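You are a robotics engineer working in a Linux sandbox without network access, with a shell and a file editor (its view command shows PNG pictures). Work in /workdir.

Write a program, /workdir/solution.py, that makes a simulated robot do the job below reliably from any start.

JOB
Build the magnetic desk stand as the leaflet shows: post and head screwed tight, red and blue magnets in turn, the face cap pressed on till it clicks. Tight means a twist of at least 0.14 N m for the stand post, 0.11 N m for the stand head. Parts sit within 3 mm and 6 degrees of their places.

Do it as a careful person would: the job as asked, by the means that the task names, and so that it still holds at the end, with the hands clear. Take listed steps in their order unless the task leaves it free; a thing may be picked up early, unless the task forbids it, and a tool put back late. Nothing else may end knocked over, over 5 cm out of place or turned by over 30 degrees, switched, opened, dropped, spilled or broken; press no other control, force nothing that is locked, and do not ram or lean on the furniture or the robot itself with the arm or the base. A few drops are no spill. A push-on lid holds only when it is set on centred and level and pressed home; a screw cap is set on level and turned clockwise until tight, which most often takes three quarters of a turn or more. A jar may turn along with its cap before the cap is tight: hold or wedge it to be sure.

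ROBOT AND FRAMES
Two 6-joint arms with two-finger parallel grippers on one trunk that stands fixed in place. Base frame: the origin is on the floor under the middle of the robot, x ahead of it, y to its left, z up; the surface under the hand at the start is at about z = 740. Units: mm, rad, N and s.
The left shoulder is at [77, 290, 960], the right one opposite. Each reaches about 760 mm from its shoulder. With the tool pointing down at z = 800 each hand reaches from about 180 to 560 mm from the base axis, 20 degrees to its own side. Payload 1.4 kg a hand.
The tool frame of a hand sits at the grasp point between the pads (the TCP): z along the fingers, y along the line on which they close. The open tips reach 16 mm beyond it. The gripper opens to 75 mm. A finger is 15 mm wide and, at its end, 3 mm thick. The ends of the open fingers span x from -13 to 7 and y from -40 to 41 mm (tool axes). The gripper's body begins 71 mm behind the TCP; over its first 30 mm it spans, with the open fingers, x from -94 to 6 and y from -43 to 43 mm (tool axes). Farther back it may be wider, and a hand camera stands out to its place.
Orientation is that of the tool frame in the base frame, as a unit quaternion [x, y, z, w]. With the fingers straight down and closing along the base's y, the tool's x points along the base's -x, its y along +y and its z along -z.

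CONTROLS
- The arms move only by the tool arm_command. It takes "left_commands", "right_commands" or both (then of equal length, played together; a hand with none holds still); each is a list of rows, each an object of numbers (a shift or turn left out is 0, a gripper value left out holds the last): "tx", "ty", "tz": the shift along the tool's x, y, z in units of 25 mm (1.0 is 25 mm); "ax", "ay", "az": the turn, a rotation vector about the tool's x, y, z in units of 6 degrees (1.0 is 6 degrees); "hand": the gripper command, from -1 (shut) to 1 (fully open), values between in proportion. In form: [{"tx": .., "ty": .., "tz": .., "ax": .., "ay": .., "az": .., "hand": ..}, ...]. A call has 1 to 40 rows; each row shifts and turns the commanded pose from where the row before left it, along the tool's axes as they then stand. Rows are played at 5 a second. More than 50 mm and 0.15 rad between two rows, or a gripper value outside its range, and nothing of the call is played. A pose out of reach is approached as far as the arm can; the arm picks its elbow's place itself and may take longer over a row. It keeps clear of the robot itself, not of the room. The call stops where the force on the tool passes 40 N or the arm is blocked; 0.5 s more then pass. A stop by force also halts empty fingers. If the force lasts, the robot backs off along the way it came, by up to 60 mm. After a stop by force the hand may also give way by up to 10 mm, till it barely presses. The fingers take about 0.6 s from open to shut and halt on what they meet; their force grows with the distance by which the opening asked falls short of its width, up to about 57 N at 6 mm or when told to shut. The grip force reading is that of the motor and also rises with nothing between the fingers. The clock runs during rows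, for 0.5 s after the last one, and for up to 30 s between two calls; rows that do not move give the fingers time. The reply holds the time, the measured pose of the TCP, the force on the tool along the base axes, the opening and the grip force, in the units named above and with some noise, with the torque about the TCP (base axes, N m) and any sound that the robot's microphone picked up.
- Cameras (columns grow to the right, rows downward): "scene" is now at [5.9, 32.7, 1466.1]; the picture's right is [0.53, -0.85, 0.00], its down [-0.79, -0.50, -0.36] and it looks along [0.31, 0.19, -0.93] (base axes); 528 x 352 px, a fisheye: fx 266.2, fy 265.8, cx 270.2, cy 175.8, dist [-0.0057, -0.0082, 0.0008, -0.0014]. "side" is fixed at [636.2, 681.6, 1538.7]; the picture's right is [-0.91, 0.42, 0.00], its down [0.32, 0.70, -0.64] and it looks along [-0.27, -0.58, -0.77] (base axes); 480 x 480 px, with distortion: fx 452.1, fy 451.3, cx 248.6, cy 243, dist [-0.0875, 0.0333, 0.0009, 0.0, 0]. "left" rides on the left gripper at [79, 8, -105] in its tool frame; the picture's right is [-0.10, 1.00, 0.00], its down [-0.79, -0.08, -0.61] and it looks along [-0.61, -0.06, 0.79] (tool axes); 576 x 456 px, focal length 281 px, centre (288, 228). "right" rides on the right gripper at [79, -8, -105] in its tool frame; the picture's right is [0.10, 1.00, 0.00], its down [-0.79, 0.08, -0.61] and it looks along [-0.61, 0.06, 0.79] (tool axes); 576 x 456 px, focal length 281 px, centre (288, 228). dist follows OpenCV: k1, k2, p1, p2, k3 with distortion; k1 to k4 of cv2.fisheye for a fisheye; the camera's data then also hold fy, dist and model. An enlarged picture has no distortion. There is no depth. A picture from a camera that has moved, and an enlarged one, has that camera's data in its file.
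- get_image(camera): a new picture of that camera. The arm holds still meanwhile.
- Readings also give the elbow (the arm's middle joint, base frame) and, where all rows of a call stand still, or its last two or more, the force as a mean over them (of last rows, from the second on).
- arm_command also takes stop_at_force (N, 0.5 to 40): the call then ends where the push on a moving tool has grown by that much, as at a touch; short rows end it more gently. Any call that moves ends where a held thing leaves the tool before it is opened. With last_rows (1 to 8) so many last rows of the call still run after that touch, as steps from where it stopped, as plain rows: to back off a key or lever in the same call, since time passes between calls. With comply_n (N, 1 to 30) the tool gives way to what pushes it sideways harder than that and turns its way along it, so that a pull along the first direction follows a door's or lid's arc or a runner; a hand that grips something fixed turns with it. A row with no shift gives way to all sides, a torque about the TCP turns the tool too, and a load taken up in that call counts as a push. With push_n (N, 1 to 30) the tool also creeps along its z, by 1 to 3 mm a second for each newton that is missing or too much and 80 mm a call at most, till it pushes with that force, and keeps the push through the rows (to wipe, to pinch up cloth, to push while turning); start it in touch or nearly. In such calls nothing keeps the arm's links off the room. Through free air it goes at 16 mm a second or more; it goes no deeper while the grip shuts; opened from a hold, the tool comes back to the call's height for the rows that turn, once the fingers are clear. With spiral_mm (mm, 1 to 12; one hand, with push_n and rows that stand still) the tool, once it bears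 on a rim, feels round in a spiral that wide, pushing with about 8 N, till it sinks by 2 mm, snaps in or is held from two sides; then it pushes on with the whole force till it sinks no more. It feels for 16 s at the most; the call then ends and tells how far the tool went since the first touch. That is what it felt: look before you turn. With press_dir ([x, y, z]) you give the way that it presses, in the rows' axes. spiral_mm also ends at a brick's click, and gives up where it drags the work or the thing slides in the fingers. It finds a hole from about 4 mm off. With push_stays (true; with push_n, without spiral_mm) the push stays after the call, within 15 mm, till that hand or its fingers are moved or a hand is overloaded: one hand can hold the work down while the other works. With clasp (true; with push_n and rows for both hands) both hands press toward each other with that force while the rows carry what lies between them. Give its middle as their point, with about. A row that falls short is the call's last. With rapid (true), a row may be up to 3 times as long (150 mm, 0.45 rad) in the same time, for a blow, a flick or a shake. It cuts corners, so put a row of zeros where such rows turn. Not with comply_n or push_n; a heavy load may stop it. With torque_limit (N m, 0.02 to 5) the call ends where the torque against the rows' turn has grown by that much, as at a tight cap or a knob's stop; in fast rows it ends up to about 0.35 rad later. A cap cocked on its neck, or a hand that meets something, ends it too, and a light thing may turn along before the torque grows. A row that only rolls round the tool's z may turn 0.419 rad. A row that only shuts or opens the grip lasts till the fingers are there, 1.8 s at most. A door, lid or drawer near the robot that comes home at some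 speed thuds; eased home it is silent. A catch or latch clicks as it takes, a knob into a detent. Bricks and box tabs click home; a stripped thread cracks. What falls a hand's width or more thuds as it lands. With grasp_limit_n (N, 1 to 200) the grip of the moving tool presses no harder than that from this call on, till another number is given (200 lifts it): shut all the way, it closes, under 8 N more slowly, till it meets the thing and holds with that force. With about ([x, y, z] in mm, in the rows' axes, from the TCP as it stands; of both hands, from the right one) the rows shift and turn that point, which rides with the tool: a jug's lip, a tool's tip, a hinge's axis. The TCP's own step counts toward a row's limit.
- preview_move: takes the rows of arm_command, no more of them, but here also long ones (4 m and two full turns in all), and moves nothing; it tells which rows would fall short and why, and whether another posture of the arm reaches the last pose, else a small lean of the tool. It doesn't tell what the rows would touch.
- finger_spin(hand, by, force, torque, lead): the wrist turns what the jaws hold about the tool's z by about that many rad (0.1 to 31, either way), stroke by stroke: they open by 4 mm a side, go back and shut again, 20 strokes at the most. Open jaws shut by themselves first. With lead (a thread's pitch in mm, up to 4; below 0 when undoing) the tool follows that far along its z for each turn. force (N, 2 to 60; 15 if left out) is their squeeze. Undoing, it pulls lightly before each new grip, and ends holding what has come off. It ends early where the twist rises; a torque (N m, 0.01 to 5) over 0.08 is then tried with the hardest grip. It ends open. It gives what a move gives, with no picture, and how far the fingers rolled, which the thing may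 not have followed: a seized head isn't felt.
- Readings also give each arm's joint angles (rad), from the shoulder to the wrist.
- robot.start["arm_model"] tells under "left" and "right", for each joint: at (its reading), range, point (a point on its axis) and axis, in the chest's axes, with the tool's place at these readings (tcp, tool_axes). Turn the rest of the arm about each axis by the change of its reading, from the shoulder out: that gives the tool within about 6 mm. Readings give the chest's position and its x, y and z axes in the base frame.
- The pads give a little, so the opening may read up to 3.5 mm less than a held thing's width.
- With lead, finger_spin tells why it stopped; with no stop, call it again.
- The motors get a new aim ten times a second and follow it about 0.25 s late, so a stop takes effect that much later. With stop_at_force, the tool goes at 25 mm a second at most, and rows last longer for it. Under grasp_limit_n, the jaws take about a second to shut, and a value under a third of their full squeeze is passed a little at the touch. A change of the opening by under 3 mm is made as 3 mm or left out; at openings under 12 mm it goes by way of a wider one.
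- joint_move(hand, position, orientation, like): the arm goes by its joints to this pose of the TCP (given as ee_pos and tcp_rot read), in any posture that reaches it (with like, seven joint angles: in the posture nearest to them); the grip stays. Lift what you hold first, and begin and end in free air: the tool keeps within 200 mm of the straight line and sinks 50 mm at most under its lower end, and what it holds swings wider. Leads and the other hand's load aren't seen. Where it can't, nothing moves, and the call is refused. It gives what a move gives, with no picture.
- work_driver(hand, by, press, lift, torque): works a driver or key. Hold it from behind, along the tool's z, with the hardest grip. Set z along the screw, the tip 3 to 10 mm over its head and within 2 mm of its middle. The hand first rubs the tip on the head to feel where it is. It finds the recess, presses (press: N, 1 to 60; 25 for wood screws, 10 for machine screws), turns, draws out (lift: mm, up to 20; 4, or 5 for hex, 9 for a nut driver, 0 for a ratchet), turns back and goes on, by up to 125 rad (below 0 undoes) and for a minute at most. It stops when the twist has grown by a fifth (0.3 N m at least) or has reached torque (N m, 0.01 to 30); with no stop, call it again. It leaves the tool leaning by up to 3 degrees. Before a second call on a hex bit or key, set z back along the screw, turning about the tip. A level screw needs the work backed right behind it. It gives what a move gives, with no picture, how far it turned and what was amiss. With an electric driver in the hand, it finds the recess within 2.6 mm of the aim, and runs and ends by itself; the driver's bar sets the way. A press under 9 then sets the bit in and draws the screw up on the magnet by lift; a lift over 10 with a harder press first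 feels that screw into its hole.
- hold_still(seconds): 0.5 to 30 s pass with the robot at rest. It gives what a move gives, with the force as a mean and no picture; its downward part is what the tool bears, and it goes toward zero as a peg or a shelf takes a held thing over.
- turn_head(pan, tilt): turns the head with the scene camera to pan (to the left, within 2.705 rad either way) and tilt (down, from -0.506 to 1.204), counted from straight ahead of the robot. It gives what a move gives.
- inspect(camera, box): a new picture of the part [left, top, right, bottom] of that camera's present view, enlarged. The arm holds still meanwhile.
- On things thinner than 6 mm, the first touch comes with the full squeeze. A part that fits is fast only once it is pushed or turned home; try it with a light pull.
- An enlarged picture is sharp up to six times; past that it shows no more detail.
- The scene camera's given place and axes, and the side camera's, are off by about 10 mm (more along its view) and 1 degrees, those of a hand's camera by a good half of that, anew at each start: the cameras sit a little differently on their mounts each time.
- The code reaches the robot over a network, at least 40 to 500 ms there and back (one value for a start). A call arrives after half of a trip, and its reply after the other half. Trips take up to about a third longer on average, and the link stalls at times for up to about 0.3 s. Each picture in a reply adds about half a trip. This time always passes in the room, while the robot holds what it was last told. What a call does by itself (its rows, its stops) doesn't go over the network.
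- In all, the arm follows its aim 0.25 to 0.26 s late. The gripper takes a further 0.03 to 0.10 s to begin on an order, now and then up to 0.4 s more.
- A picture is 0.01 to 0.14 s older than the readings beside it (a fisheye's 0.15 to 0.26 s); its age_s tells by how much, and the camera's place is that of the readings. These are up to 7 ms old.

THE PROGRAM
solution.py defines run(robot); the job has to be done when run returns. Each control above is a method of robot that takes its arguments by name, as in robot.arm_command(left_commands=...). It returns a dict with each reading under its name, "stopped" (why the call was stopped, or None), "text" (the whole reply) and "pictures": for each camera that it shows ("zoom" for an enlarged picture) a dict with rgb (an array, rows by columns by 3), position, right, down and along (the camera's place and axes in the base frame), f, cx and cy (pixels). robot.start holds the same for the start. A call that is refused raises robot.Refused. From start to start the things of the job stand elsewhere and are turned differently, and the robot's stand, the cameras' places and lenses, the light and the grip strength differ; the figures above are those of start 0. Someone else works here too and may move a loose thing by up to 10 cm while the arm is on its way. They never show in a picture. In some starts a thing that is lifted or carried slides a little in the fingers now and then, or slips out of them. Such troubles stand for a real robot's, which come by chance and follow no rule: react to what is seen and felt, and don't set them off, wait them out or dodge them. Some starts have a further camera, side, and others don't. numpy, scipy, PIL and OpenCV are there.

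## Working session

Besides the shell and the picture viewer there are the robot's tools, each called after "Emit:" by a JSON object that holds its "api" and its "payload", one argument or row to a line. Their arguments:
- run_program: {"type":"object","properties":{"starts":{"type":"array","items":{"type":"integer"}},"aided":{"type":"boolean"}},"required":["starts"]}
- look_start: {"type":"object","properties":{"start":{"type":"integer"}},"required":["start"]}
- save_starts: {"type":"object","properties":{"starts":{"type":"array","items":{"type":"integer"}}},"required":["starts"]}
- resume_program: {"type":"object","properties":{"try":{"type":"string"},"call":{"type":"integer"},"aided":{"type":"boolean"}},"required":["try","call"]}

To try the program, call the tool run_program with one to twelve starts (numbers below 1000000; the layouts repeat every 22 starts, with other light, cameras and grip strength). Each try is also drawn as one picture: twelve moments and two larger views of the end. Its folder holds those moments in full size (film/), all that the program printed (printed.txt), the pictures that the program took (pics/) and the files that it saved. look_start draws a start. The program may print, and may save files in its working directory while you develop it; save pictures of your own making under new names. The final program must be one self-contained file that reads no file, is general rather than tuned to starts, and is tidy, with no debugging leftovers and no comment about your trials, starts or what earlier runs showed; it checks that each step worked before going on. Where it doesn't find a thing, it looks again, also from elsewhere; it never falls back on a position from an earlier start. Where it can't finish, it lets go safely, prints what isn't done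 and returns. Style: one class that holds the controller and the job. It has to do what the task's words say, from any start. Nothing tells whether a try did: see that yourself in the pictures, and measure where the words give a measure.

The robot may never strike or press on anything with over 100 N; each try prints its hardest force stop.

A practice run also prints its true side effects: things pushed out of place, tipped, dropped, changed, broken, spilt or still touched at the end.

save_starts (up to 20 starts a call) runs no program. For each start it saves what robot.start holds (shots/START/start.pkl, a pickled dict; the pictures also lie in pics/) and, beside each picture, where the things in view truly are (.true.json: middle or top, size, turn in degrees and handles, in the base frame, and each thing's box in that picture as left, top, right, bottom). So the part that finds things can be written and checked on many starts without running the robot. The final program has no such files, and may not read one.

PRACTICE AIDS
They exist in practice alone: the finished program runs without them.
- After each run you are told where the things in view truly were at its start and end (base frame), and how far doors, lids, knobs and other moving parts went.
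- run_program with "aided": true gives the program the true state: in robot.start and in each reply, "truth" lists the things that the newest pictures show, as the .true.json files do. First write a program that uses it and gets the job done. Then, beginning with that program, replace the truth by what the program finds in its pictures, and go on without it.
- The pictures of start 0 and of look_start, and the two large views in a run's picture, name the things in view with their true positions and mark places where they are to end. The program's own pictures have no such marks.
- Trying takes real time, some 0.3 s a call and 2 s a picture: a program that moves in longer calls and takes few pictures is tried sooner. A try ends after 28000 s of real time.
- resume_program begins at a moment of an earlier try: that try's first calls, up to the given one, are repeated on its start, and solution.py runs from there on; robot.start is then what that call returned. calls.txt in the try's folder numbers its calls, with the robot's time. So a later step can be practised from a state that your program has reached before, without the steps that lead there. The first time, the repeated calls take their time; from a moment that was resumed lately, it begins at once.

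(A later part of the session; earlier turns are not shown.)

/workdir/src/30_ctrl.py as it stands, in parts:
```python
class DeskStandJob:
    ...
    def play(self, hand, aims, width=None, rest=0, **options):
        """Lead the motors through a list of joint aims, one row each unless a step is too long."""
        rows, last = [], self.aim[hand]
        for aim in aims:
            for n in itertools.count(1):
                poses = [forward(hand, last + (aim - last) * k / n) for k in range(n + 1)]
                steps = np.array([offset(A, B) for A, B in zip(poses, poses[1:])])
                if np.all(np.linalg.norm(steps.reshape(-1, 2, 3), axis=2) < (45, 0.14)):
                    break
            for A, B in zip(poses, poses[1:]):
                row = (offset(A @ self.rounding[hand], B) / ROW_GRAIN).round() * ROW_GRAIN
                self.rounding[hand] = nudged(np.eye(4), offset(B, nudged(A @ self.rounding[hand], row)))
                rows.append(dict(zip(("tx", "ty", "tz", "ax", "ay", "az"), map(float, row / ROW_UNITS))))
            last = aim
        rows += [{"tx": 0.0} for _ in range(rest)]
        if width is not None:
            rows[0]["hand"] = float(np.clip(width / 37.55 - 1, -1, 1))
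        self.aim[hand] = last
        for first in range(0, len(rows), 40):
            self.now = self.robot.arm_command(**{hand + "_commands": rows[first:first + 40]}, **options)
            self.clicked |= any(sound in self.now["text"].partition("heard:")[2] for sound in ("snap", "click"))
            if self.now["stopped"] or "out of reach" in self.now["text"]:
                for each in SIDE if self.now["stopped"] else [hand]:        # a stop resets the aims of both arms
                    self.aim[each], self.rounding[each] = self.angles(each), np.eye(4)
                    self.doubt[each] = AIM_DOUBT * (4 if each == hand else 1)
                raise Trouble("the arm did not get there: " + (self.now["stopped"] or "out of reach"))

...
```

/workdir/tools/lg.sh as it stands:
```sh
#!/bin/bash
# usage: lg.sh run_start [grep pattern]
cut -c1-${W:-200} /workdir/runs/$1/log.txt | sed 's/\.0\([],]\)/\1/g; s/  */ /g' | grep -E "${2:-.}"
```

View /workdir/runs/050_start319/film.png

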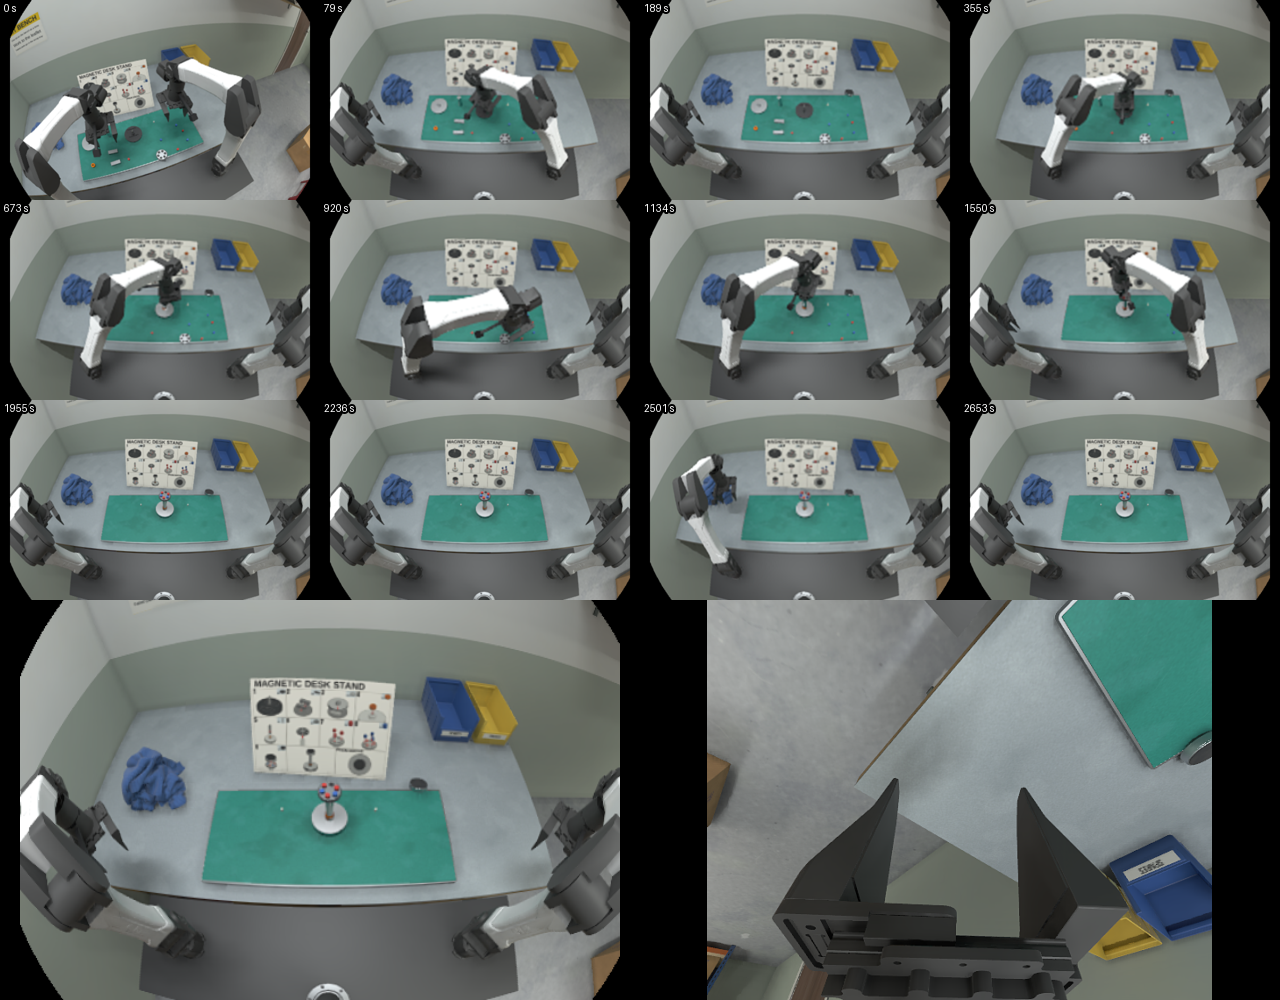

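View /workdir/runs/050_start323/film.png

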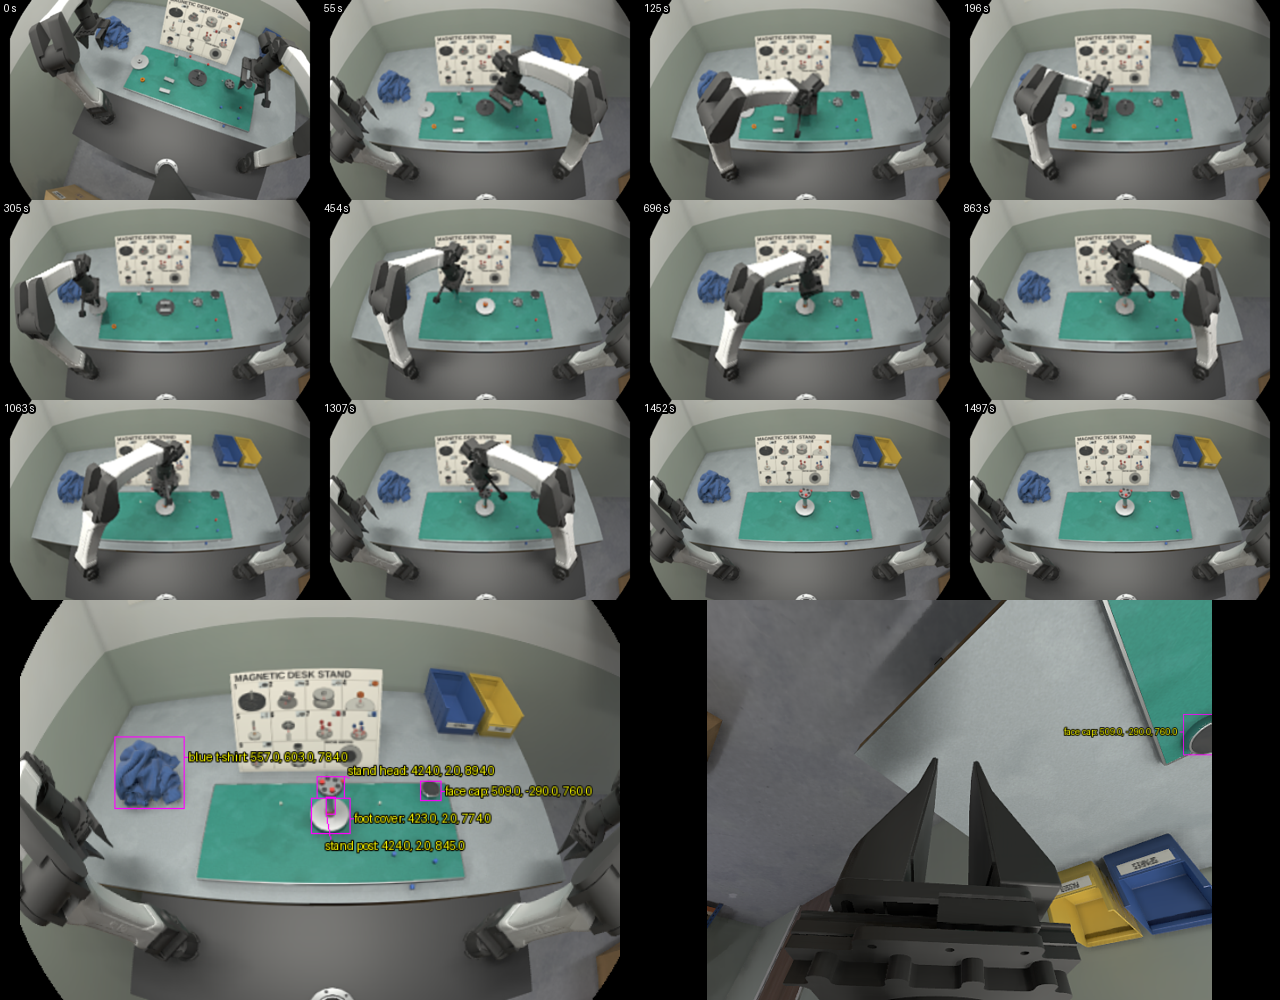

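```bash
cd /workdir && ls runs/050_start319/pics/*.png | sed 's/.*\///' | sort -n | tr '\n' ' ' | cut -c1-4500; echo; ls runs/050_start319 runs/050_start319/film; sed -n 760,832p runs/050_start319/calls.txt | tr '\n' ';'; cat tools/mont.py
```

```text
000_left.png 000_right.png 000_scene.png 000_side.png 009_scene.png 010_zoom.png 011_zoom.png 012_zoom.png 018_zoom.png 022_zoom.png 025_zoom.png 029_zoom.png 032_zoom.png 036_zoom.png 040_zoom.png 044_zoom.png 048_zoom.png 051_zoom.png 057_scene.png 058_zoom.png 059_zoom.png 060_zoom.png 065_zoom.png 069_zoom.png 073_zoom.png 076_zoom.png 080_zoom.png 084_zoom.png 087_zoom.png 091_zoom.png 095_zoom.png 098_zoom.png 104_scene.png 105_zoom.png 106_zoom.png 107_zoom.png 111_zoom.png 114_zoom.png 125_zoom.png 128_zoom.png 138_zoom.png 144_zoom.png 148_zoom.png 154_zoom.png 166_scene.png 167_zoom.png 168_zoom.png 169_zoom.png 173_zoom.png 177_zoom.png 187_zoom.png 194_zoom.png 202_zoom.png 207_zoom.png 212_zoom.png 217_zoom.png 230_zoom.png 234_zoom.png 238_zoom.png 242_zoom.png 248_zoom.png 252_zoom.png 255_zoom.png 263_zoom.png 265_zoom.png 277_zoom.png 279_zoom.png 284_zoom.png 287_zoom.png 291_zoom.png 300_zoom.png 304_zoom.png 309_zoom.png 314_zoom.png 317_zoom.png 320_zoom.png 332_zoom.png 334_zoom.png 346_zoom.png 355_zoom.png 357_zoom.png 367_zoom.png 369_zoom.png 378_zoom.png 380_zoom.png 388_zoom.png 397_zoom.png 405_zoom.png 414_zoom.png 427_zoom.png 437_zoom.png 452_zoom.png 468_zoom.png 485_zoom.png 494_zoom.png 506_zoom.png 512_zoom.png 516_zoom.png 523_zoom.png 528_zoom.png 532_zoom.png 537_zoom.png 542_zoom.png 545_zoom.png 554_zoom.png 562_zoom.png 572_zoom.png 581_zoom.png 592_zoom.png 594_zoom.png 603_zoom.png 612_zoom.png 623_zoom.png 625_zoom.png 634_zoom.png 644_zoom.png 654_zoom.png 656_zoom.png 671_zoom.png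 687_zoom.png 702_zoom.png 711_zoom.png 727_zoom.png 731_zoom.png 735_zoom.png 741_zoom.png 744_zoom.png 750_zoom.png 755_zoom.png 758_zoom.png 761_zoom.png 768_zoom.png 771_zoom.png 775_zoom.png 777_zoom.png 782_zoom.png 787_zoom.png 791_zoom.png 799_zoom.png 802_zoom.png 807_zoom.png 809_zoom.png 814_zoom.png 817_zoom.png 820_zoom.png 827_zoom.png 830_zoom.png 837_zoom.png 839_zoom.png 844_zoom.png 847_zoom.png 850_zoom.png 857_zoom.png 860_zoom.png 863_zoom.png 865_zoom.png 870_zoom.png 874_zoom.png 877_zoom.png 892_scene.png 893_zoom.png 894_zoom.png 895_zoom.png 898_zoom.png 903_zoom.png 908_zoom.png 913_zoom.png 916_zoom.png 922_zoom.png 927_zoom.png 929_zoom.png 934_zoom.png 942_scene.png 943_zoom.png 944_zoom.png 945_zoom.png 948_zoom.png 953_zoom.png 958_zoom.png 963_zoom.png 966_zoom.png 971_zoom.png 977_zoom.png 979_zoom.png 984_zoom.png 992_scene.png 993_zoom.png 994_zoom.png 995_zoom.png 998_zoom.png 1003_zoom.png 1008_zoom.png 1013_zoom.png 1016_zoom.png 1021_zoom.png 1027_zoom.png 1030_zoom.png 1035_zoom.png 1043_scene.png 1044_zoom.png 1045_zoom.png 1046_zoom.png 1049_zoom.png 1054_zoom.png 1059_zoom.png 1064_zoom.png 1067_zoom.png 1072_zoom.png 1077_zoom.png 1080_zoom.png 1085_zoom.png 1093_scene.png 1094_zoom.png 1095_zoom.png 1096_zoom.png 1099_zoom.png 1104_zoom.png 1109_zoom.png 1114_zoom.png 1117_zoom.png 1122_zoom.png 1127_zoom.png 1129_zoom.png 1135_zoom.png 1143_scene.png 1144_zoom.png 1145_zoom.png 1146_zoom.png 1149_zoom.png 1154_zoom.png 1159_zoom.png 1164_zoom.png 1167_zoom.png 1172_zoom.png 1177_zoom.png 1180_zoom.png 1186_zoom.png 1194_scene.png 1195_zoom.png 1196_zoom.png 1197_zoom.png 1200_zoom.png 1205_zoom.png 1210_zoom.png 1215_zoom.png 1218_zoom.png 1223_zoom.png 1228_zoom.png 1230_zoom.png 1235_zoom.png 

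runs/050_start319:
calls.txt
film
film.png
pics
printed.txt
solution.py

runs/050_start319/film:
00_0s.png
01_79s.png
02_189s.png
03_355s.png
04_673s.png
05_920s.png
06_1134s.png
07_1550s.png
08_1955s.png
09_2236s.png
10_2501s.png
11_2653s.png
760 1524.4 s arm_command;761 1524.6 s inspect;762 1526.5 s arm_command;763 1528.7 s arm_command;764 1531.2 s arm_command;765 1535.0 s arm_command;766 1540.3 s arm_command;767 1542.0 s arm_command;768 1542.2 s inspect;769 1545.6 s arm_command;770 1547.1 s arm_command;771 1547.3 s inspect;772 1550.4 s arm_command;773 1551.9 s arm_command;774 1553.4 s arm_command;775 1554.9 s arm_command;776 1557.6 s arm_command;777 1557.8 s inspect;778 1563.5 s arm_command;779 1563.6 s inspect;780 1567.2 s arm_command;781 1568.3 s arm_command;782 1569.8 s arm_command;783 1571.9 s arm_command;784 1572.1 s inspect;785 1579.6 s arm_command;786 1584.1 s arm_command;787 1584.3 s inspect;788 1586.9 s arm_command;789 1588.8 s arm_command;790 1589.0 s inspect;791 1590.9 s arm_command;792 1593.0 s arm_command;793 1595.5 s arm_command;794 1599.5 s arm_command;795 1605.0 s arm_command;796 1606.7 s arm_command;797 1606.9 s inspect;798 1610.4 s arm_command;799 1611.9 s arm_command;800 1612.1 s inspect;801 1615.3 s arm_command;802 1618.0 s arm_command;803 1618.2 s inspect;804 1619.2 s arm_command;805 1619.3 s inspect;806 1623.0 s arm_command;807 1624.1 s arm_command;808 1625.6 s arm_command;809 1627.9 s arm_command;810 1628.1 s inspect;811 1634.7 s arm_command;812 1638.6 s arm_command;813 1638.8 s inspect;814 1641.6 s arm_command;815 1643.7 s arm_command;816 1643.9 s inspect;817 1645.8 s arm_command;818 1647.3 s arm_command;819 1648.8 s arm_command;820 1650.3 s arm_command;821 1651.8 s arm_command;822 1653.3 s arm_command;823 1655.5 s arm_command;824 1658.5 s arm_command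;825 1662.0 s arm_command;826 1666.3 s arm_command;827 1672.2 s arm_command;828 1674.3 s arm_command;829 1675.5 s turn_head;830 1676.7 s hold_still;831 1676.9 s get_image;832 1677.2 s inspect;import sys,glob
from PIL import Image,ImageDraw
def mont(files,cols=3,w=576,out='/workdir/v/m.png'):
    ims=[Image.open(f).convert('RGB') if isinstance(f,str) else Image.fromarray(f) for f in files]
    ims=[i.resize((w,int(i.height*w/i.width)),Image.LANCZOS) if i.width!=w else i for i in ims]
    h=max(i.height for i in ims);n=len(ims)
    W=Image.new('RGB',(w*min(cols,n),h*((n+cols-1)//cols)))
    for k,i in enumerate(ims):
        if isinstance(files[k],str): ImageDraw.Draw(i).text((3,3),files[k].split('/')[-1],fill=(255,255,0))
        W.paste(i,((k%cols)*w,(k//cols)*h))
    W.save(out)
if __name__=='__main__':
    mont(sys.argv[3:],int(sys.argv[1]),int(sys.argv[2]))
```

```bash
cd /workdir && cat dev/base.py; cat dev/t8.py; cat tools/st.py
```

```text
import pickle,time,os,sys
np.set_printoptions(precision=2,suppress=True,linewidth=200)
KIND={'stand foot':'foot','ballast weight':'ballast','foot cover':'cover','trim ring':'ring','stand post':'post','stand head':'head','red magnet':'red','blue magnet':'blue','face cap':'cap'}
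LOG=open('log.txt','w')
def say(*a):
    LOG.write(' '.join(('%.2f'%x if isinstance(x,float) else str(x)) for x in a)+'\n');LOG.flush()
VIEWS=[];_fit=fit_shape;_make=make_view
os.makedirs('v',exist_ok=True)
def retire(v):
    if 'rgb' not in v:return
    im=v['rgb'].copy()
    for i,((n,T,s,px,_),col) in enumerate(zip(v['fits'].values(),[(255,0,255),(255,255,0),(0,255,255),(255,128,0)]*20)):
        for p in px: cv2.circle(im,tuple(np.round(p*16).astype(int)),10,col,-1,cv2.LINE_AA,4)
        cv2.putText(im,'%s %.2f'%(n,s),(5,30+16*i),0,.5,col)
    cv2.imwrite('v/%03d.jpg'%v['n'],im[...,::-1])
    pickle.dump({**{k:x for k,x in v.items() if k not in('lab','edges','maps','rgb')},'png':cv2.imencode('.png',v['rgb'])[1]},open('v/%03d.pkl'%v['n'],'wb'))
    for k in('lab','edges','maps','rgb','screens'):v.pop(k,None)
def make_view(p,pose):
    v=_make(p,pose);v['n']=len(VIEWS);v['fits']={};VIEWS.append(v)
    for o in VIEWS[:-3]:retire(o)
    return v
def name_of(shape):
    return next((k for k,s in SHAPES.items() if s is shape),'stand' if 'pieces' in shape else 'other')
def fit_shape(view,shape,T,prior,*a,**k):
    r=_fit(view,shape,T,prior,*a,**k);n=name_of(shape)
    if 'fits' in view:
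        key=(n,tuple(np.round(prior[0][:2,3]/25)) if n in('red','ballast') else 0)
        if r[2]>view['fits'].get(key,(0,0,-1))[2]:view['fits'][key]=(n,r[0],r[2],seen_edges(view,shape,r[0],7)[1],list(view['screens']))
    return r
WR=[]
def dump(j):
    pickle.dump(WR,open('wr.pkl','wb'))
    for v in VIEWS:retire(v)
class Spy:
    def __init__(s,r):s.r=r;s.start=r.start;s.Refused=r.Refused;s.n=0
    def __getattr__(s,k):
        f=getattr(s.r,k)
        def g(**kw):
            s.n+=1;r=f(**kw);s.last=r
            t=[l for l in r['text'].split('\n') if any(w in l.lower() for w in('sound','click','thud','crack','heard','short','stopped'))]
            if t or r.get('stopped'):say('  !call',s.n,k,r.get('stopped'),t)
            return r
        return g
STATE=('aim','lag','errors','sightings','lens','out','held','parts','foot','pallet','bench')
def save(j,tag):
    pickle.dump({'call':j.robot.n,**{k:v for k,v in j.__dict__.items() if k not in('robot','now')}},open('state_%s.pkl'%tag,'wb'));say('STATE',tag,'call',j.robot.n)
def load(j,path):
    j.__dict__.update(pickle.load(open(path,'rb')))
def begin(robot,run=None,tag=None):
    global AIDED
    AIDED='truth' in robot.start;robot=Spy(robot)
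    if run is None:return DeskStandJob(robot)
    import glob
    j=DeskStandJob.__new__(DeskStandJob);j.robot=robot;load(j,glob.glob('/workdir/runs/%s*/state_%s.pkl'%(run,tag))[0]);robot.n=j.__dict__.pop('call',29)
    j.now=robot.hold_still(seconds=0.5)
    if not hasattr(j,'optics'):j.optics={h:(281.,np.array([576.,456.])) for h in SIDE}
    return j
def true_of(j,kind):
    return [(t['centre'],t['yaw'],t['tilt']) for t in j.robot.last.get('truth',[]) if KIND.get(t['name'])==kind]
def from_truth(j,s):
    sys.path.insert(0,'/workdir/tools');from truth import truth
    for t in truth(s%22):
        c=np.array(t['centre'])
        if t['name']=='desk stand pallet':j.pallet=frame((c[0],c[1],MAT))
        if t['name'] in KIND:
            k=KIND[t['name']];yaw=t['yaw']*DEG+(math.pi/2 if k in('ballast','foot') else 0)
            j.parts.append(dict(kind=k,pose=frame((c[0],c[1],t['foot_top_z'][0]),rot_z(yaw)),built=k=='foot'))
    j.foot=next(p for p in j.parts if p['kind']=='foot')
    box=lambda lo,hi:hull(apply(j.pallet,corners(lo,hi)))
    j.bench=[box((-210,-900,-300),(700,900,-12)),box((-150,-350,-12),(150,350,0)),hull(apply(j.pallet,[(x,y,z) for y in(-300,370) for x,z in((175,-12),(320,230),(450,230),(450,-12))]))]
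def trace(cls,name,after):
    f=getattr(cls,name)
    def g(self,*a,**k):
        n=self.robot.n;r=f(self,*a,**k)
        try:after(self,r,self.robot.n-n,*a,**k)
        except Exception as e:say('trace',name,repr(e))
        return r
    setattr(cls,name,g)
def off(A,B):
    e=offset(A,B);return np.r_[e[:3],e[3:]/DEG]
def woff(A,B):
    return np.r_[B[:3,3]-A[:3,3],rot_log(B[:3,:3]@A[:3,:3].T)/DEG]
def fits():
    v=VIEWS[-1];return 'v%d '%v['n']+' '.join('%s %.2f'%(f[0],f[2]) for f in v['fits'].values())
J=DeskStandJob
trace(J,'trim',lambda j,r,n,h,T,pt,*a,**k:say('   trim',n,r,apply(j.tool(h),pt)-apply(T,pt)) if VERB>1 or n>11 else 0)
trace(J,'see_part',lambda j,r,n,h,p,d,o=():say(' see',fits(),p['pose'][:3,3],'tilt',tilt_of(p['pose'])/DEG) if VERB else 0)
trace(J,'watch',lambda j,r,n,h,g,s,d,**k:say(' watch',fits(),'guide',woff(g['pose']@s,r)[:3],'held',woff(r,j.tool(h)@j.held['grasp']),'grasp',j.held['grasp'][:3,3]) if VERB else 0)
trace(J,'pick',lambda j,r,n,w:say('PICK',w.part['kind'],w.hand,'cost',float(w.cost),'pitch',round(math.degrees(math.atan2(np.cross(w.hold[:3,1],UP)@w.hold[:3,2],-w.hold[2,2]))),'lean',round(tilt_of(w.goal)/DEG),'at',w.pose[:3,3].round(),'calls',n,'open',j.opening(w.hand),'grasp',w.part['grasp'][:3,3],'#',j.robot.n))
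trace(J,'calibrate',lambda j,r,n,h:n and say('CAL',h,len(j.sightings[h]),'res',np.abs([off(k,j.tool(h,a)@rel) for a,rel,k,W in j.sightings[h]]).max(0),'off',j.errors[h][5:11]/DEG,'lens',j.lens[h][:3,3]))
VERB=2
trace(J,'steer',lambda j,r,n,h,goal,free=ALL_JOINTS,*a,**k:say('   steer miss',(j.angles(h)-goal)*free/DEG,'at',goal,'#',j.robot.n) if not k.get('touching') and np.abs((j.angles(h)-goal)*free).max()>1.8*DEG else 0)
VERB=1
trace(J,'play',lambda j,r,n,h,*a,**k:WR.append((h,j.aim[h].copy(),j.angles(h),j.now[h+'_wrist_force'],j.now[h+'_moment'],j.held and j.held['kind'])))
trace(J,'sits',lambda j,r,n,h,p,g,s,w=2:say('SITS',r,p['kind'],fits(),off(g['pose']@s,p['pose']),'foot',j.foot['pose'][:2,3],heading(j.foot['pose'][:3,0])/DEG,true_of(j,'foot')))
def _st(j,r,n,h,p,T,ax,span,step,push,enough):
    cops=[]
    for w in WR[-n:-1][::max(1,(n-1)//3)]:
        P=j.tool(h,w[2]);R=rot_z(heading(np.cross(P[:3,1],UP)));Mf=w[4]+np.cross((P[:3,3]-(*ax[:2],MAT))/1000,w[3])
        cops.append('%d,%d'%tuple((R.T@np.cross(UP,Mf))[:2]/(w[3][2]+3.5)*1000))
    say(' stroke %d'%(r[0]/DEG),'p%d'%push,' '.join('%d'%(100*t) for t in r[1]),'/%d'%(100*enough),'Fz %d'%WR[-2][3][2],'cop',' '.join(cops),'b',j.brace[:2].round(1),'at',ax[:2].round(1),'left %.1f'%(p['pose'][2,3]-j.built({'post':'foot','head':'post'}[p['kind']])[0]['pose'][2,3]-SCREWS[p['kind']].home),'#',j.robot.n)
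trace(J,'stroke',_st)
trace(J,'wiggle',lambda j,r,n,h,T,p,d:say('  wiggle',n,j.held['kind'],'sank %.1f of %.1f'%(forward(h,WR[-n-1][2])[2,3]-forward(h,WR[-1][2])[2,3],d),j.now[h+'_wrist_force']))
trace(J,'press',lambda j,r,n,s:say('PRESSED',n,[w[3] for w in WR[-5:-2]],fits()))
trace(J,'see_screw',lambda j,r,n,h,p,g:say(' screw',fits(),'left',r[1]) if VERB>1 else 0)
trace(J,'plan_strokes',lambda j,r,n,h,p,z:say('strokes',r[0],r[1],np.array(r[2:])/DEG))
_lg=J.let_go
def let_go(j,h,*a):
    p=j.held;say(' release',p['kind'],'z %.1f'%((j.tool(h)@p['grasp'])[2,3]-MAT),j.now[h+'_wrist_force']);_lg(j,h,*a)
J.let_go=let_go
AIDED=False
trace(J,'take_stock',lambda j,r,n,v:say('STOCK v%d'%v['n'],' '.join('%s%s%s'%(p['kind'],tuple(int(x) for x in p['pose'][:2,3]),'t%d'%(tilt_of(p['pose'])/DEG) if tilt_of(p['pose'])>.1 else '') for p in j.loose()).replace(', ',','),'#',j.robot.n))
trace(J,'set_down',lambda j,r,n,h,p,q:say('SETDOWN',h,p[:3,3],'#',j.robot.n))
class Trouble(RuntimeError):
    def __init__(s,m):super().__init__(m);say('TROUBLE',m,fits() if VIEWS else '')
START=int(os.getcwd().split('start')[-1])
trace(J,'advance',lambda j,r,n:say('BUILT',12-len(j.steps_left()),STEPS[12-len(j.steps_left())].kind,'#',j.robot.n))
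trace(J,'calibrate',lambda j,r,n,h:h=='left' and save(j,'cal'))
trace(J,'approach',lambda j,r,n,w:r or say('NOFIT',w.part['kind'],w.hand,off(w.pose,w.part['pose']).round(1)))
trace(J,'look',lambda j,r,n,*a:n>1 and say('CREPT',n,'v',r['n']))
def run(robot):
    j=begin(robot)
    try:j.run();say('END',j.robot.n)
    finally:dump(j);say('lag',j.lag['left']/DEG,j.lag['right']/DEG,'kick',j.kick['left'].ravel()/DEG)
import sys;sys.path.insert(0,'/workdir/tools')
from plan import *
def state(run,upto=0,tag='cal'):
    """job as saved after calibration, with the first steps built"""
    j=DeskStandJob.__new__(DeskStandJob);j.__dict__.update(pickle.load(open('/workdir/runs/%s/state_%s.pkl'%(run,tag),'rb')))
    j.mishaps=[];j.misses=[];j.bench=j.bench[-5::4] if len(j.bench)>4 else j.bench;j.table=getattr(j,'table',j.pallet);j.place_platform()
    for step in STEPS[:upto]:
        g,seat=j.seat_for(step);p=min(j.loose(step.kind),key=lambda p:tilt_of(p['pose']))
        p['built']=True;p['seat']=seat;p['pose']=shifted(g['pose']@seat,-5.7*UP*(step.kind in SCREWS))
    return j
def why(j,h,T,w,solids):
    a=j.solve(h,T)
    bad=np.where((a<JOINT_LOW+.12)|(a>JOINT_HIGH-.12))[0]
    if len(bad):return 'j%d'%bad[0]
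    if body_room(h,a,w)<=0:return 'B'
    if not j.within_reach(h,a,.12,w):return 'b'
    c=j.awkwardness(h,T,w,solids)
    return 'X' if c==math.inf else '%d'%c
Run 041 (66,67,68,71,72,78,80,81): 78 failed (camera tucked under the platform's lip, retries pushed up 58 N); 72: face grip of lying magnet gave degenerate grasp -> arm pressed on mat 42 N
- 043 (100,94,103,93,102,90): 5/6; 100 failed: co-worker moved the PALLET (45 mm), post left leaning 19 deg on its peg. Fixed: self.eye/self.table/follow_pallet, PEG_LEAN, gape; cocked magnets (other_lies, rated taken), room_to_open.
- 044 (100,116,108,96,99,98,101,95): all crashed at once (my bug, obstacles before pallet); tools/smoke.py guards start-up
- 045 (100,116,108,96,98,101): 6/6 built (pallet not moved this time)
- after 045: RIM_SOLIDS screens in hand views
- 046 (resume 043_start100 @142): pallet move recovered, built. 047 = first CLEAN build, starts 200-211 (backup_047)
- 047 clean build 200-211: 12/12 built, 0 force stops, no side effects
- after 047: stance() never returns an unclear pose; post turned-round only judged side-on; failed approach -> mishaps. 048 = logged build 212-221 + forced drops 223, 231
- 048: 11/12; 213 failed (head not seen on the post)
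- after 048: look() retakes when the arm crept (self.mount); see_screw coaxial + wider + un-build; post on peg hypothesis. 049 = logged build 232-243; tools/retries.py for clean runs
```

```bash
cd /workdir; P=runs/050_start319/pics; python3 tools/mont.py 3 420 $P/168_zoom.png $P/169_zoom.png $P/870_zoom.png $P/874_zoom.png $P/877_zoom.png $P/895_zoom.png; cat $P/874_zoom.json; cat $P/877_zoom.json; ls $P | grep -E '^(87[5-9]|88|89[01])'
```

```text
{"position": [240.9, -369.4, 868.5], "right": [-0.9123, 0.4086, -0.0302], "down": [0.2081, 0.5255, 0.8249], "along": [0.3529, 0.7462, -0.5644], "f": 1455.9, "cx": 275.0, "cy": 456.0, "age_s": 0.041}{"position": [244.1, -369.4, 851.0], "right": [-0.9158, 0.4014, -0.0098], "down": [0.2229, 0.5284, 0.8191], "along": [0.334, 0.7481, -0.5735], "f": 1685.8, "cx": 282.0, "cy": 342.0, "age_s": 0.028}877_zoom.json
877_zoom.png
```

View /workdir/v/m.png

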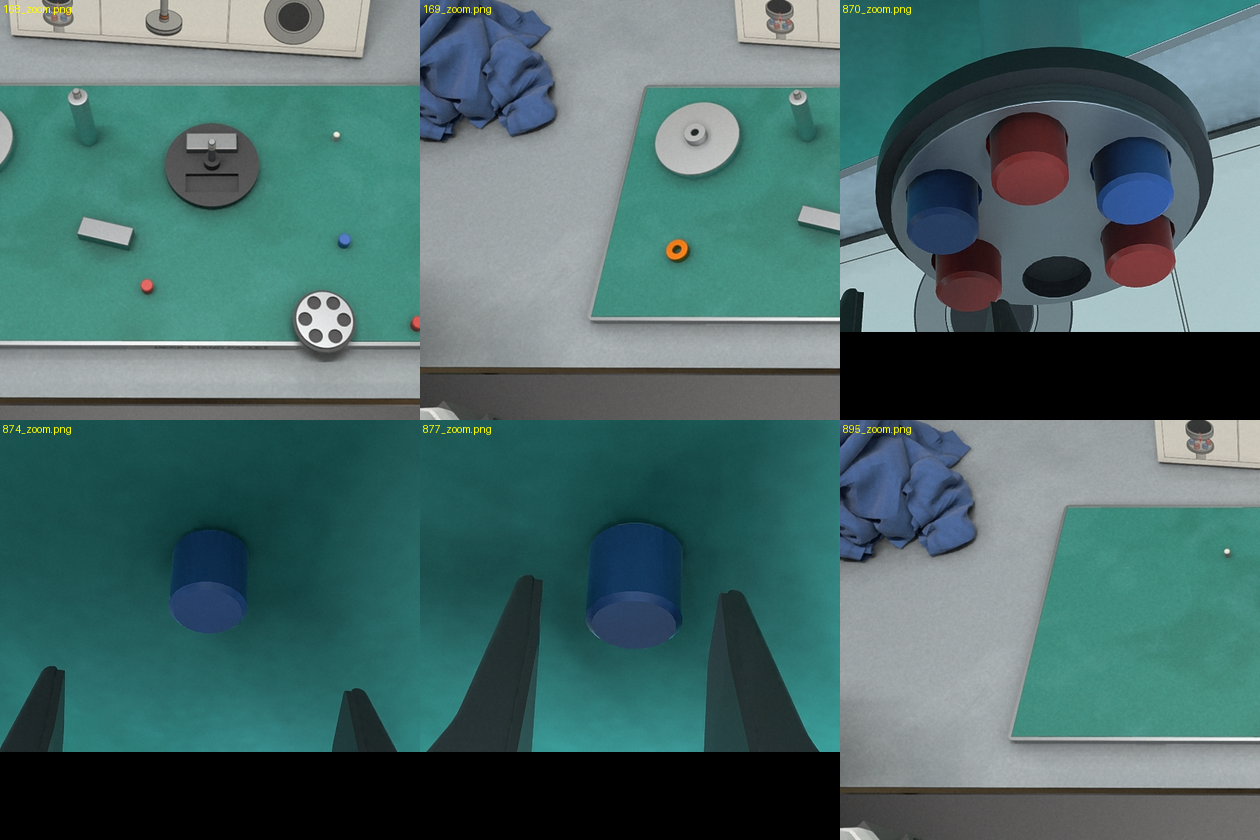

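```bash
cd /workdir && for f in runs/0[34]*/log.txt; do grep -B3 -A4 -H 'TROUBLE.*held thing left' $f | grep -E 'PICK|TROUBLE|STOCK' | sed 's/runs\///; s/\/log.txt//; s/the arm did not get there: //; s/; the commanded.*//; s/grasp.*#/#/' | cut -c1-230 ; done | grep -A2 -E 'PICK (red|blue)' | head -60
```

```text
037_start33-PICK blue left cost 27.73 pitch 35 lean 0 at [ 313. -264.  752.] calls 17 open 10.50 # 1145
037_start33:TROUBLE stopped in row 10 (left hand): the held thing left the tool
037_start33-STOCK v156 cap(575,-273)t16 blue(420,-242) blue(297,-221) # 1155
037_start33-PICK blue left cost 22.49 pitch 25 lean 0 at [ 297. -222.  752.] calls 13 open 10.80 # 1171
039_start40-PICK ballast left cost 9.49 pitch 10 lean 0 at [312. 132. 752.] calls 10 open 53.50 # 128
039_start40:TROUBLE stopped in row 6 (left hand): the held thing left the tool
--
043_start103-PICK blue left cost 20.20 pitch 55 lean 12 at [270.  30. 758.] calls 13 open 10.50 # 865
043_start103:TROUBLE stopped in row 6 (left hand): the held thing left the tool
043_start103-STOCK v143 cap(489,-300) blue(287,51)t89 # 875
043_start103-PICK blue left cost 22.27 pitch 55 lean 12 at [287.  52. 758.] calls 8 open 10.50 # 886
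045_start108-PICK cap right cost 7.90 pitch 30 lean 0 at [ 602. -302.  752.] calls 11 open 57.40 # 961
045_start108:TROUBLE stopped in row 9 (right hand): the held thing left the tool
--
046_start100-PICK blue left cost 28.89 pitch 35 lean 0 at [453. 237. 752.] calls 10 open 10.50 # 954
046_start100:TROUBLE stopped in row 13 (left hand): the held thing left the tool
046_start100-STOCK v113 cap(688,-239)t14 blue(395,246) # 964
046_start100-PICK blue left cost 29.81 pitch 35 lean 0 at [396. 247. 752.] calls 14 open 10.50 # 981
048_start219-PICK cover left cost 9.70 pitch 30 lean 0 at [532. 284. 752.] calls 17 open 24.80 # 177
048_start219:TROUBLE stopped in row 6 (left hand): the held thing left the tool
--
048_start219-PICK red right cost 17.80 pitch 40 lean 0 at [ 423. -318.  752.] calls 10 open 10.60 # 751
048_start219:TROUBLE stopped in row 7 (right hand): the held thing left the tool
048_start219-STOCK v113 cap(537,-318) red(488,-316) red(371,-116) red(324,-167) blue(462,-203) blue(464,-371) blue(363,-316) # 761
048_start219-PICK red right cost 17.80 pitch 40 lean 0 at [ 488. -316.  752.] calls 11 open 10.60 # 775
048_start219:TROUBLE stopped in row 10 (right hand): the held thing left the tool
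048_start219-STOCK v156 cap(537,-318) blue(361,-315) # 1001
048_start219-PICK blue right cost 29.52 pitch 35 lean 0 at [ 362. -315.  752.] calls 14 open 10.60 # 1018
048_start220-PICK ballast left cost 9.46 pitch 10 lean 0 at [399. 177. 752.] calls 10 open 53.60 # 92
048_start220:TROUBLE stopped in row 6 (left hand): the held thing left the tool
```

```bash
cd /workdir && cat tools/plan.py | head -40; W=220 tools/lg.sh 049_start235 'PICK|TROUBLE|NOFIT|STOCK|SETDOWN|BUILT'
```

```text
import sys,time;sys.path.insert(0,'/workdir/tools')
from vis import *
exec(compile(''.join(open(f).read() for f in sorted(glob.glob('/workdir/src/[3-8]*.py'))),'ctrl','exec'))
KIND={'stand foot':'foot','ballast weight':'ballast','foot cover':'cover','trim ring':'ring','stand post':'post','stand head':'head','red magnet':'red','blue magnet':'blue','face cap':'cap'}
class R:pass
def job(n):
    r=R();r.start=pickle.load(open('shots/%d/start.pkl'%n,'rb'));j=DeskStandJob(r);j.out={'left'}
    for t in truth(n):
        c=np.array(t['centre'])
        if 'pallet' in t['name']:j.pallet=frame((c[0],c[1],MAT))
        if t['name'] in KIND:
            k=KIND[t['name']];yaw=t['yaw']*DEG+(math.pi/2 if k in('ballast','foot') else 0)
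            T=frame((c[0],c[1],t['foot_top_z'][0]),rot_z(yaw))
            if 5<t['tilt']<175:T=shifted(resting(k,rot_z(yaw)@rot_y(90*DEG if t['tilt']>80 else 0)),(c[0],c[1],TABLE if k in COLOURS or k=='head' else MAT))
            j.parts.append(dict(kind=k,pose=T,built=k=='foot'))
    j.foot=next(p for p in j.parts if p['kind']=='foot')
    boxes=(((-210,-900,-300),(700,900,-12)),((-150,-350,-12),(150,350,0)))
    j.bench=[PLATFORM]+[hull(apply(j.pallet,corners(*b))) for b in boxes]+[prism(4,MAT,MAT+11,*apply(j.pallet,p)[:2]) for p in PEGS]
    j.leaflet=apply(j.pallet@frame((215,30,-12)),LEAFLET_BULK);j.bench.append(hull(j.leaflet))
    return j
if __name__=='__main__':
  for n in map(int,sys.argv[1:]):
    j=job(n);out=[];t0=time.time()
    for step in STEPS:
        g,seat=j.seat_for(step)
        ws=[j.plan(p,g['pose']@seat) for p in j.loose(step.kind)]
        if not ws:out.append(step.kind+' MISSING');continue
        w=min(ws,key=lambda w:w.cost);p=w.part
        out.append('%s %s'%(step.kind[:3],'%s%d c%.0f'%(w.hand[0],round(w.pitch/DEG),w.cost) if w.hand else 'INF')+(str((p['pose'][:2,3]-j.foot['pose'][:2,3]).astype(int)) if w.cost>30 else ''))
        if w.hand:j.out={w.hand}
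        p['built']=True;p['pose']=g['pose']@seat
        if step.kind in SCREWS:
            p['pose']=shifted(p['pose'],-5.7*UP)
            if step.kind=='head':p['pose']=p['pose']@frame(R=rot_z(n*17*DEG))
            out.append('/'.join('%d:%d'%(round(x[0]/DEG),round((x[1]-x[2])/DEG)) for x in [j.plan_strokes(h,p,SCREWS[step.kind].height)[-3:] for h in SIDE]))
    print(n,j.foot['pose'][:2,3].astype(int),'%.0fs'%(time.time()-t0),' | '.join(out),flush=True)
STOCK v1 foot(424,-7) cover(406,318) head(448,-183) cap(502,-297) ballast(354,127) ballast(289,127) post(459,127) ring(310,258) red(539,-43) red(554,68) red(343,-273) blue(283,-273) blue(307,-166) blue(216,-206)t90 # 10
STOCK v13 cover(406,318) head(448,-183) cap(502,-297) ballast(354,127) ballast(289,127) post(459,127) ring(309,258) red(539,-43) red(554,68) red(343,-273) blue(307,-166) blue(283,-273) blue(216,-206)t90 # 47
STOCK v25 cover(406,318) head(448,-183) cap(502,-297) ballast(354,127) ballast(289,127) post(459,127) ring(309,258) red(539,-43) red(554,68) red(343,-273) blue(307,-166) blue(283,-273) blue(216,-206)t90 # 86
TROUBLE the ballast is not where it was v26 ballast 0.20
STOCK v28 cover(406,318) head(448,-183) cap(502,-297) ballast(289,128) ballast(359,68) post(459,127) ring(309,258) red(539,-43) red(554,68) red(343,-273) blue(307,-166) blue(283,-273) blue(216,-206)t90 # 100
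PICK ballast left cost 12.76 pitch 10 lean 0 at [359. 68. 752.] calls 16 open 53.60 grasp [ 3.67 0. 23.26] # 119
BUILT 0 ballast # 137
PICK ballast left cost 16.37 pitch 5 lean 0 at [289. 128. 752.] calls 11 open 53.60 grasp [ 2.65 -0. 21.86] # 150
BUILT 1 ballast # 171
PICK cover left cost 4.51 pitch 10 lean 0 at [407. 318. 752.] calls 10 open 25.20 grasp [ 4.25 -0. 31.65] # 185
BUILT 2 cover # 202
PICK ring left cost 7.68 pitch 10 lean 0 at [310. 258. 751.] calls 6 open 23.00 grasp [ 2.84 -0. 20.1 ] # 212
BUILT 3 ring # 233
PICK post left cost 0.28 pitch 10 lean 0 at [460. 128. 752.] calls 7 open 19.00 grasp [10.86 0. 60.7 ] # 243
BUILT 4 post # 449
PICK head right cost 2.28 pitch 20 lean 0 at [ 449. -184. 752.] calls 6 open 57.50 grasp [ 6.76 -0. 26.22] # 460
BUILT 5 head # 718
PICK red right cost 7.97 pitch 20 lean 0 at [ 344. -274. 752.] calls 8 open 10.90 grasp [ 5.12 0. 23.26] # 731
BUILT 6 red # 747
PICK red left cost 8.98 pitch 20 lean 0 at [555. 68. 740.] calls 7 open 10.50 grasp [ 5.14 0. 23.3 ] # 759
BUILT 7 red # 779
TROUBLE no hand can look there v117 stand 0.73 head 0.83 red 0.73
STOCK v119 cap(501,-298) red(429,-41)t90 blue(307,-166) blue(283,-273) blue(216,-206)t90 # 790
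NOFIT red left [-14.9 -10.6 10.9 -85.5 -0. 0. ]
TROUBLE the red is not where it was v121 red 0.70
STOCK v123 cap(501,-298) red(430,-41)t90 blue(307,-166) blue(283,-273) blue(215,-206)t90 # 809
NOFIT red left [-15.3 -12.3 11.1 -85.6 0. 0. ]
TROUBLE the red is not where it was v125 red 0.71
STOCK v127 cap(501,-298) red(429,-41)t90 blue(307,-166) blue(283,-273) blue(216,-206)t90 # 828
NOFIT red right [ 6. -4.7 19.9 0. -90. -0. ]
NOFIT red right [ 1.4 12. -3.3 -0.2 0.1 -0. ]
TROUBLE the fingers did not close on the red v131 red 0.54
STOCK v133 cap(501,-298) red(429,-41)t90 blue(307,-166) blue(283,-273) blue(215,-206)t90 # 854
TROUBLE the red is not where it was v134 red 0.22 red 0.47
STOCK v136 cap(501,-298) red(430,-41)t90 blue(307,-166) blue(283,-273) blue(216,-206)t90 # 868
NOFIT red left [-14.2 -11.5 11.1 -85.6 -0. 0. ]
TROUBLE the red is not where it was v138 red 0.69
STOCK v140 cap(501,-298) red(430,-41)t90 blue(307,-166) blue(283,-273) blue(216,-206)t90 # 887
TROUBLE the red is not where it was v141 red 0.46 red 0.31
STOCK v143 cap(501,-298) blue(283,-273) blue(307,-166) blue(215,-206)t90 # 901
STOCK v144 cap(501,-298) red(539,-50) blue(283,-273) blue(307,-166) blue(215,-206)t90 # 904
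PICK red right cost 9.28 pitch 25 lean 0 at [522. -34. 752.] calls 10 open 10.50 grasp [ 6.88 0. 23.61] # 923
BUILT 8 red # 942
PICK blue right cost 20.28 pitch 20 lean 0 at [ 308. -166. 752.] calls 7 open 10.90 grasp [ 5.58 -0. 23.93] # 952
BUILT 9 blue # 971
PICK blue right cost 22.36 pitch 15 lean 0 at [ 283. -274. 752.] calls 7 open 10.90 grasp [ 4.45 -0. 23.54] # 981
BUILT 10 blue # 996
PICK blue right cost 32.36 pitch 75 lean 90 at [ 216. -207. 746.] calls 17 open 10.90 grasp [ 0.33 -0. 15.77] # 1016
SETDOWN right [ 377.38 -227.37 757.88] # 1024
TROUBLE the hand cannot be lined up v168 red 0.68
STOCK v170 cap(501,-298) blue(387,-227)t90 # 1056
PICK blue right cost 17.64 pitch 90 lean 90 at [ 387. -228. 758.] calls 10 open 10.50 grasp [ 7.73 -0. 12.1 ] # 1069
SETDOWN right [279.74 28.68 757.88] # 1078
PICK blue left cost 19.97 pitch 55 lean 12 at [280. 30. 758.] calls 17 open 10.50 grasp [ 9.71 0. 21.84] # 1100
SETDOWN left [444.51 192.5 753.22] # 1109
PICK blue left cost 18.97 pitch 25 lean 0 at [446. 193. 752.] calls 9 open 10.50 grasp [ 6.87 -0. 23.87] # 1121
BUILT 11 blue # 1143
PICK cap right cost 4.24 pitch 20 lean 0 at [ 502. -298. 752.] calls 13 open 57.60 grasp [ 4.47 -0. 21.19] # 1169
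BUILT 12 cap # 1205
```

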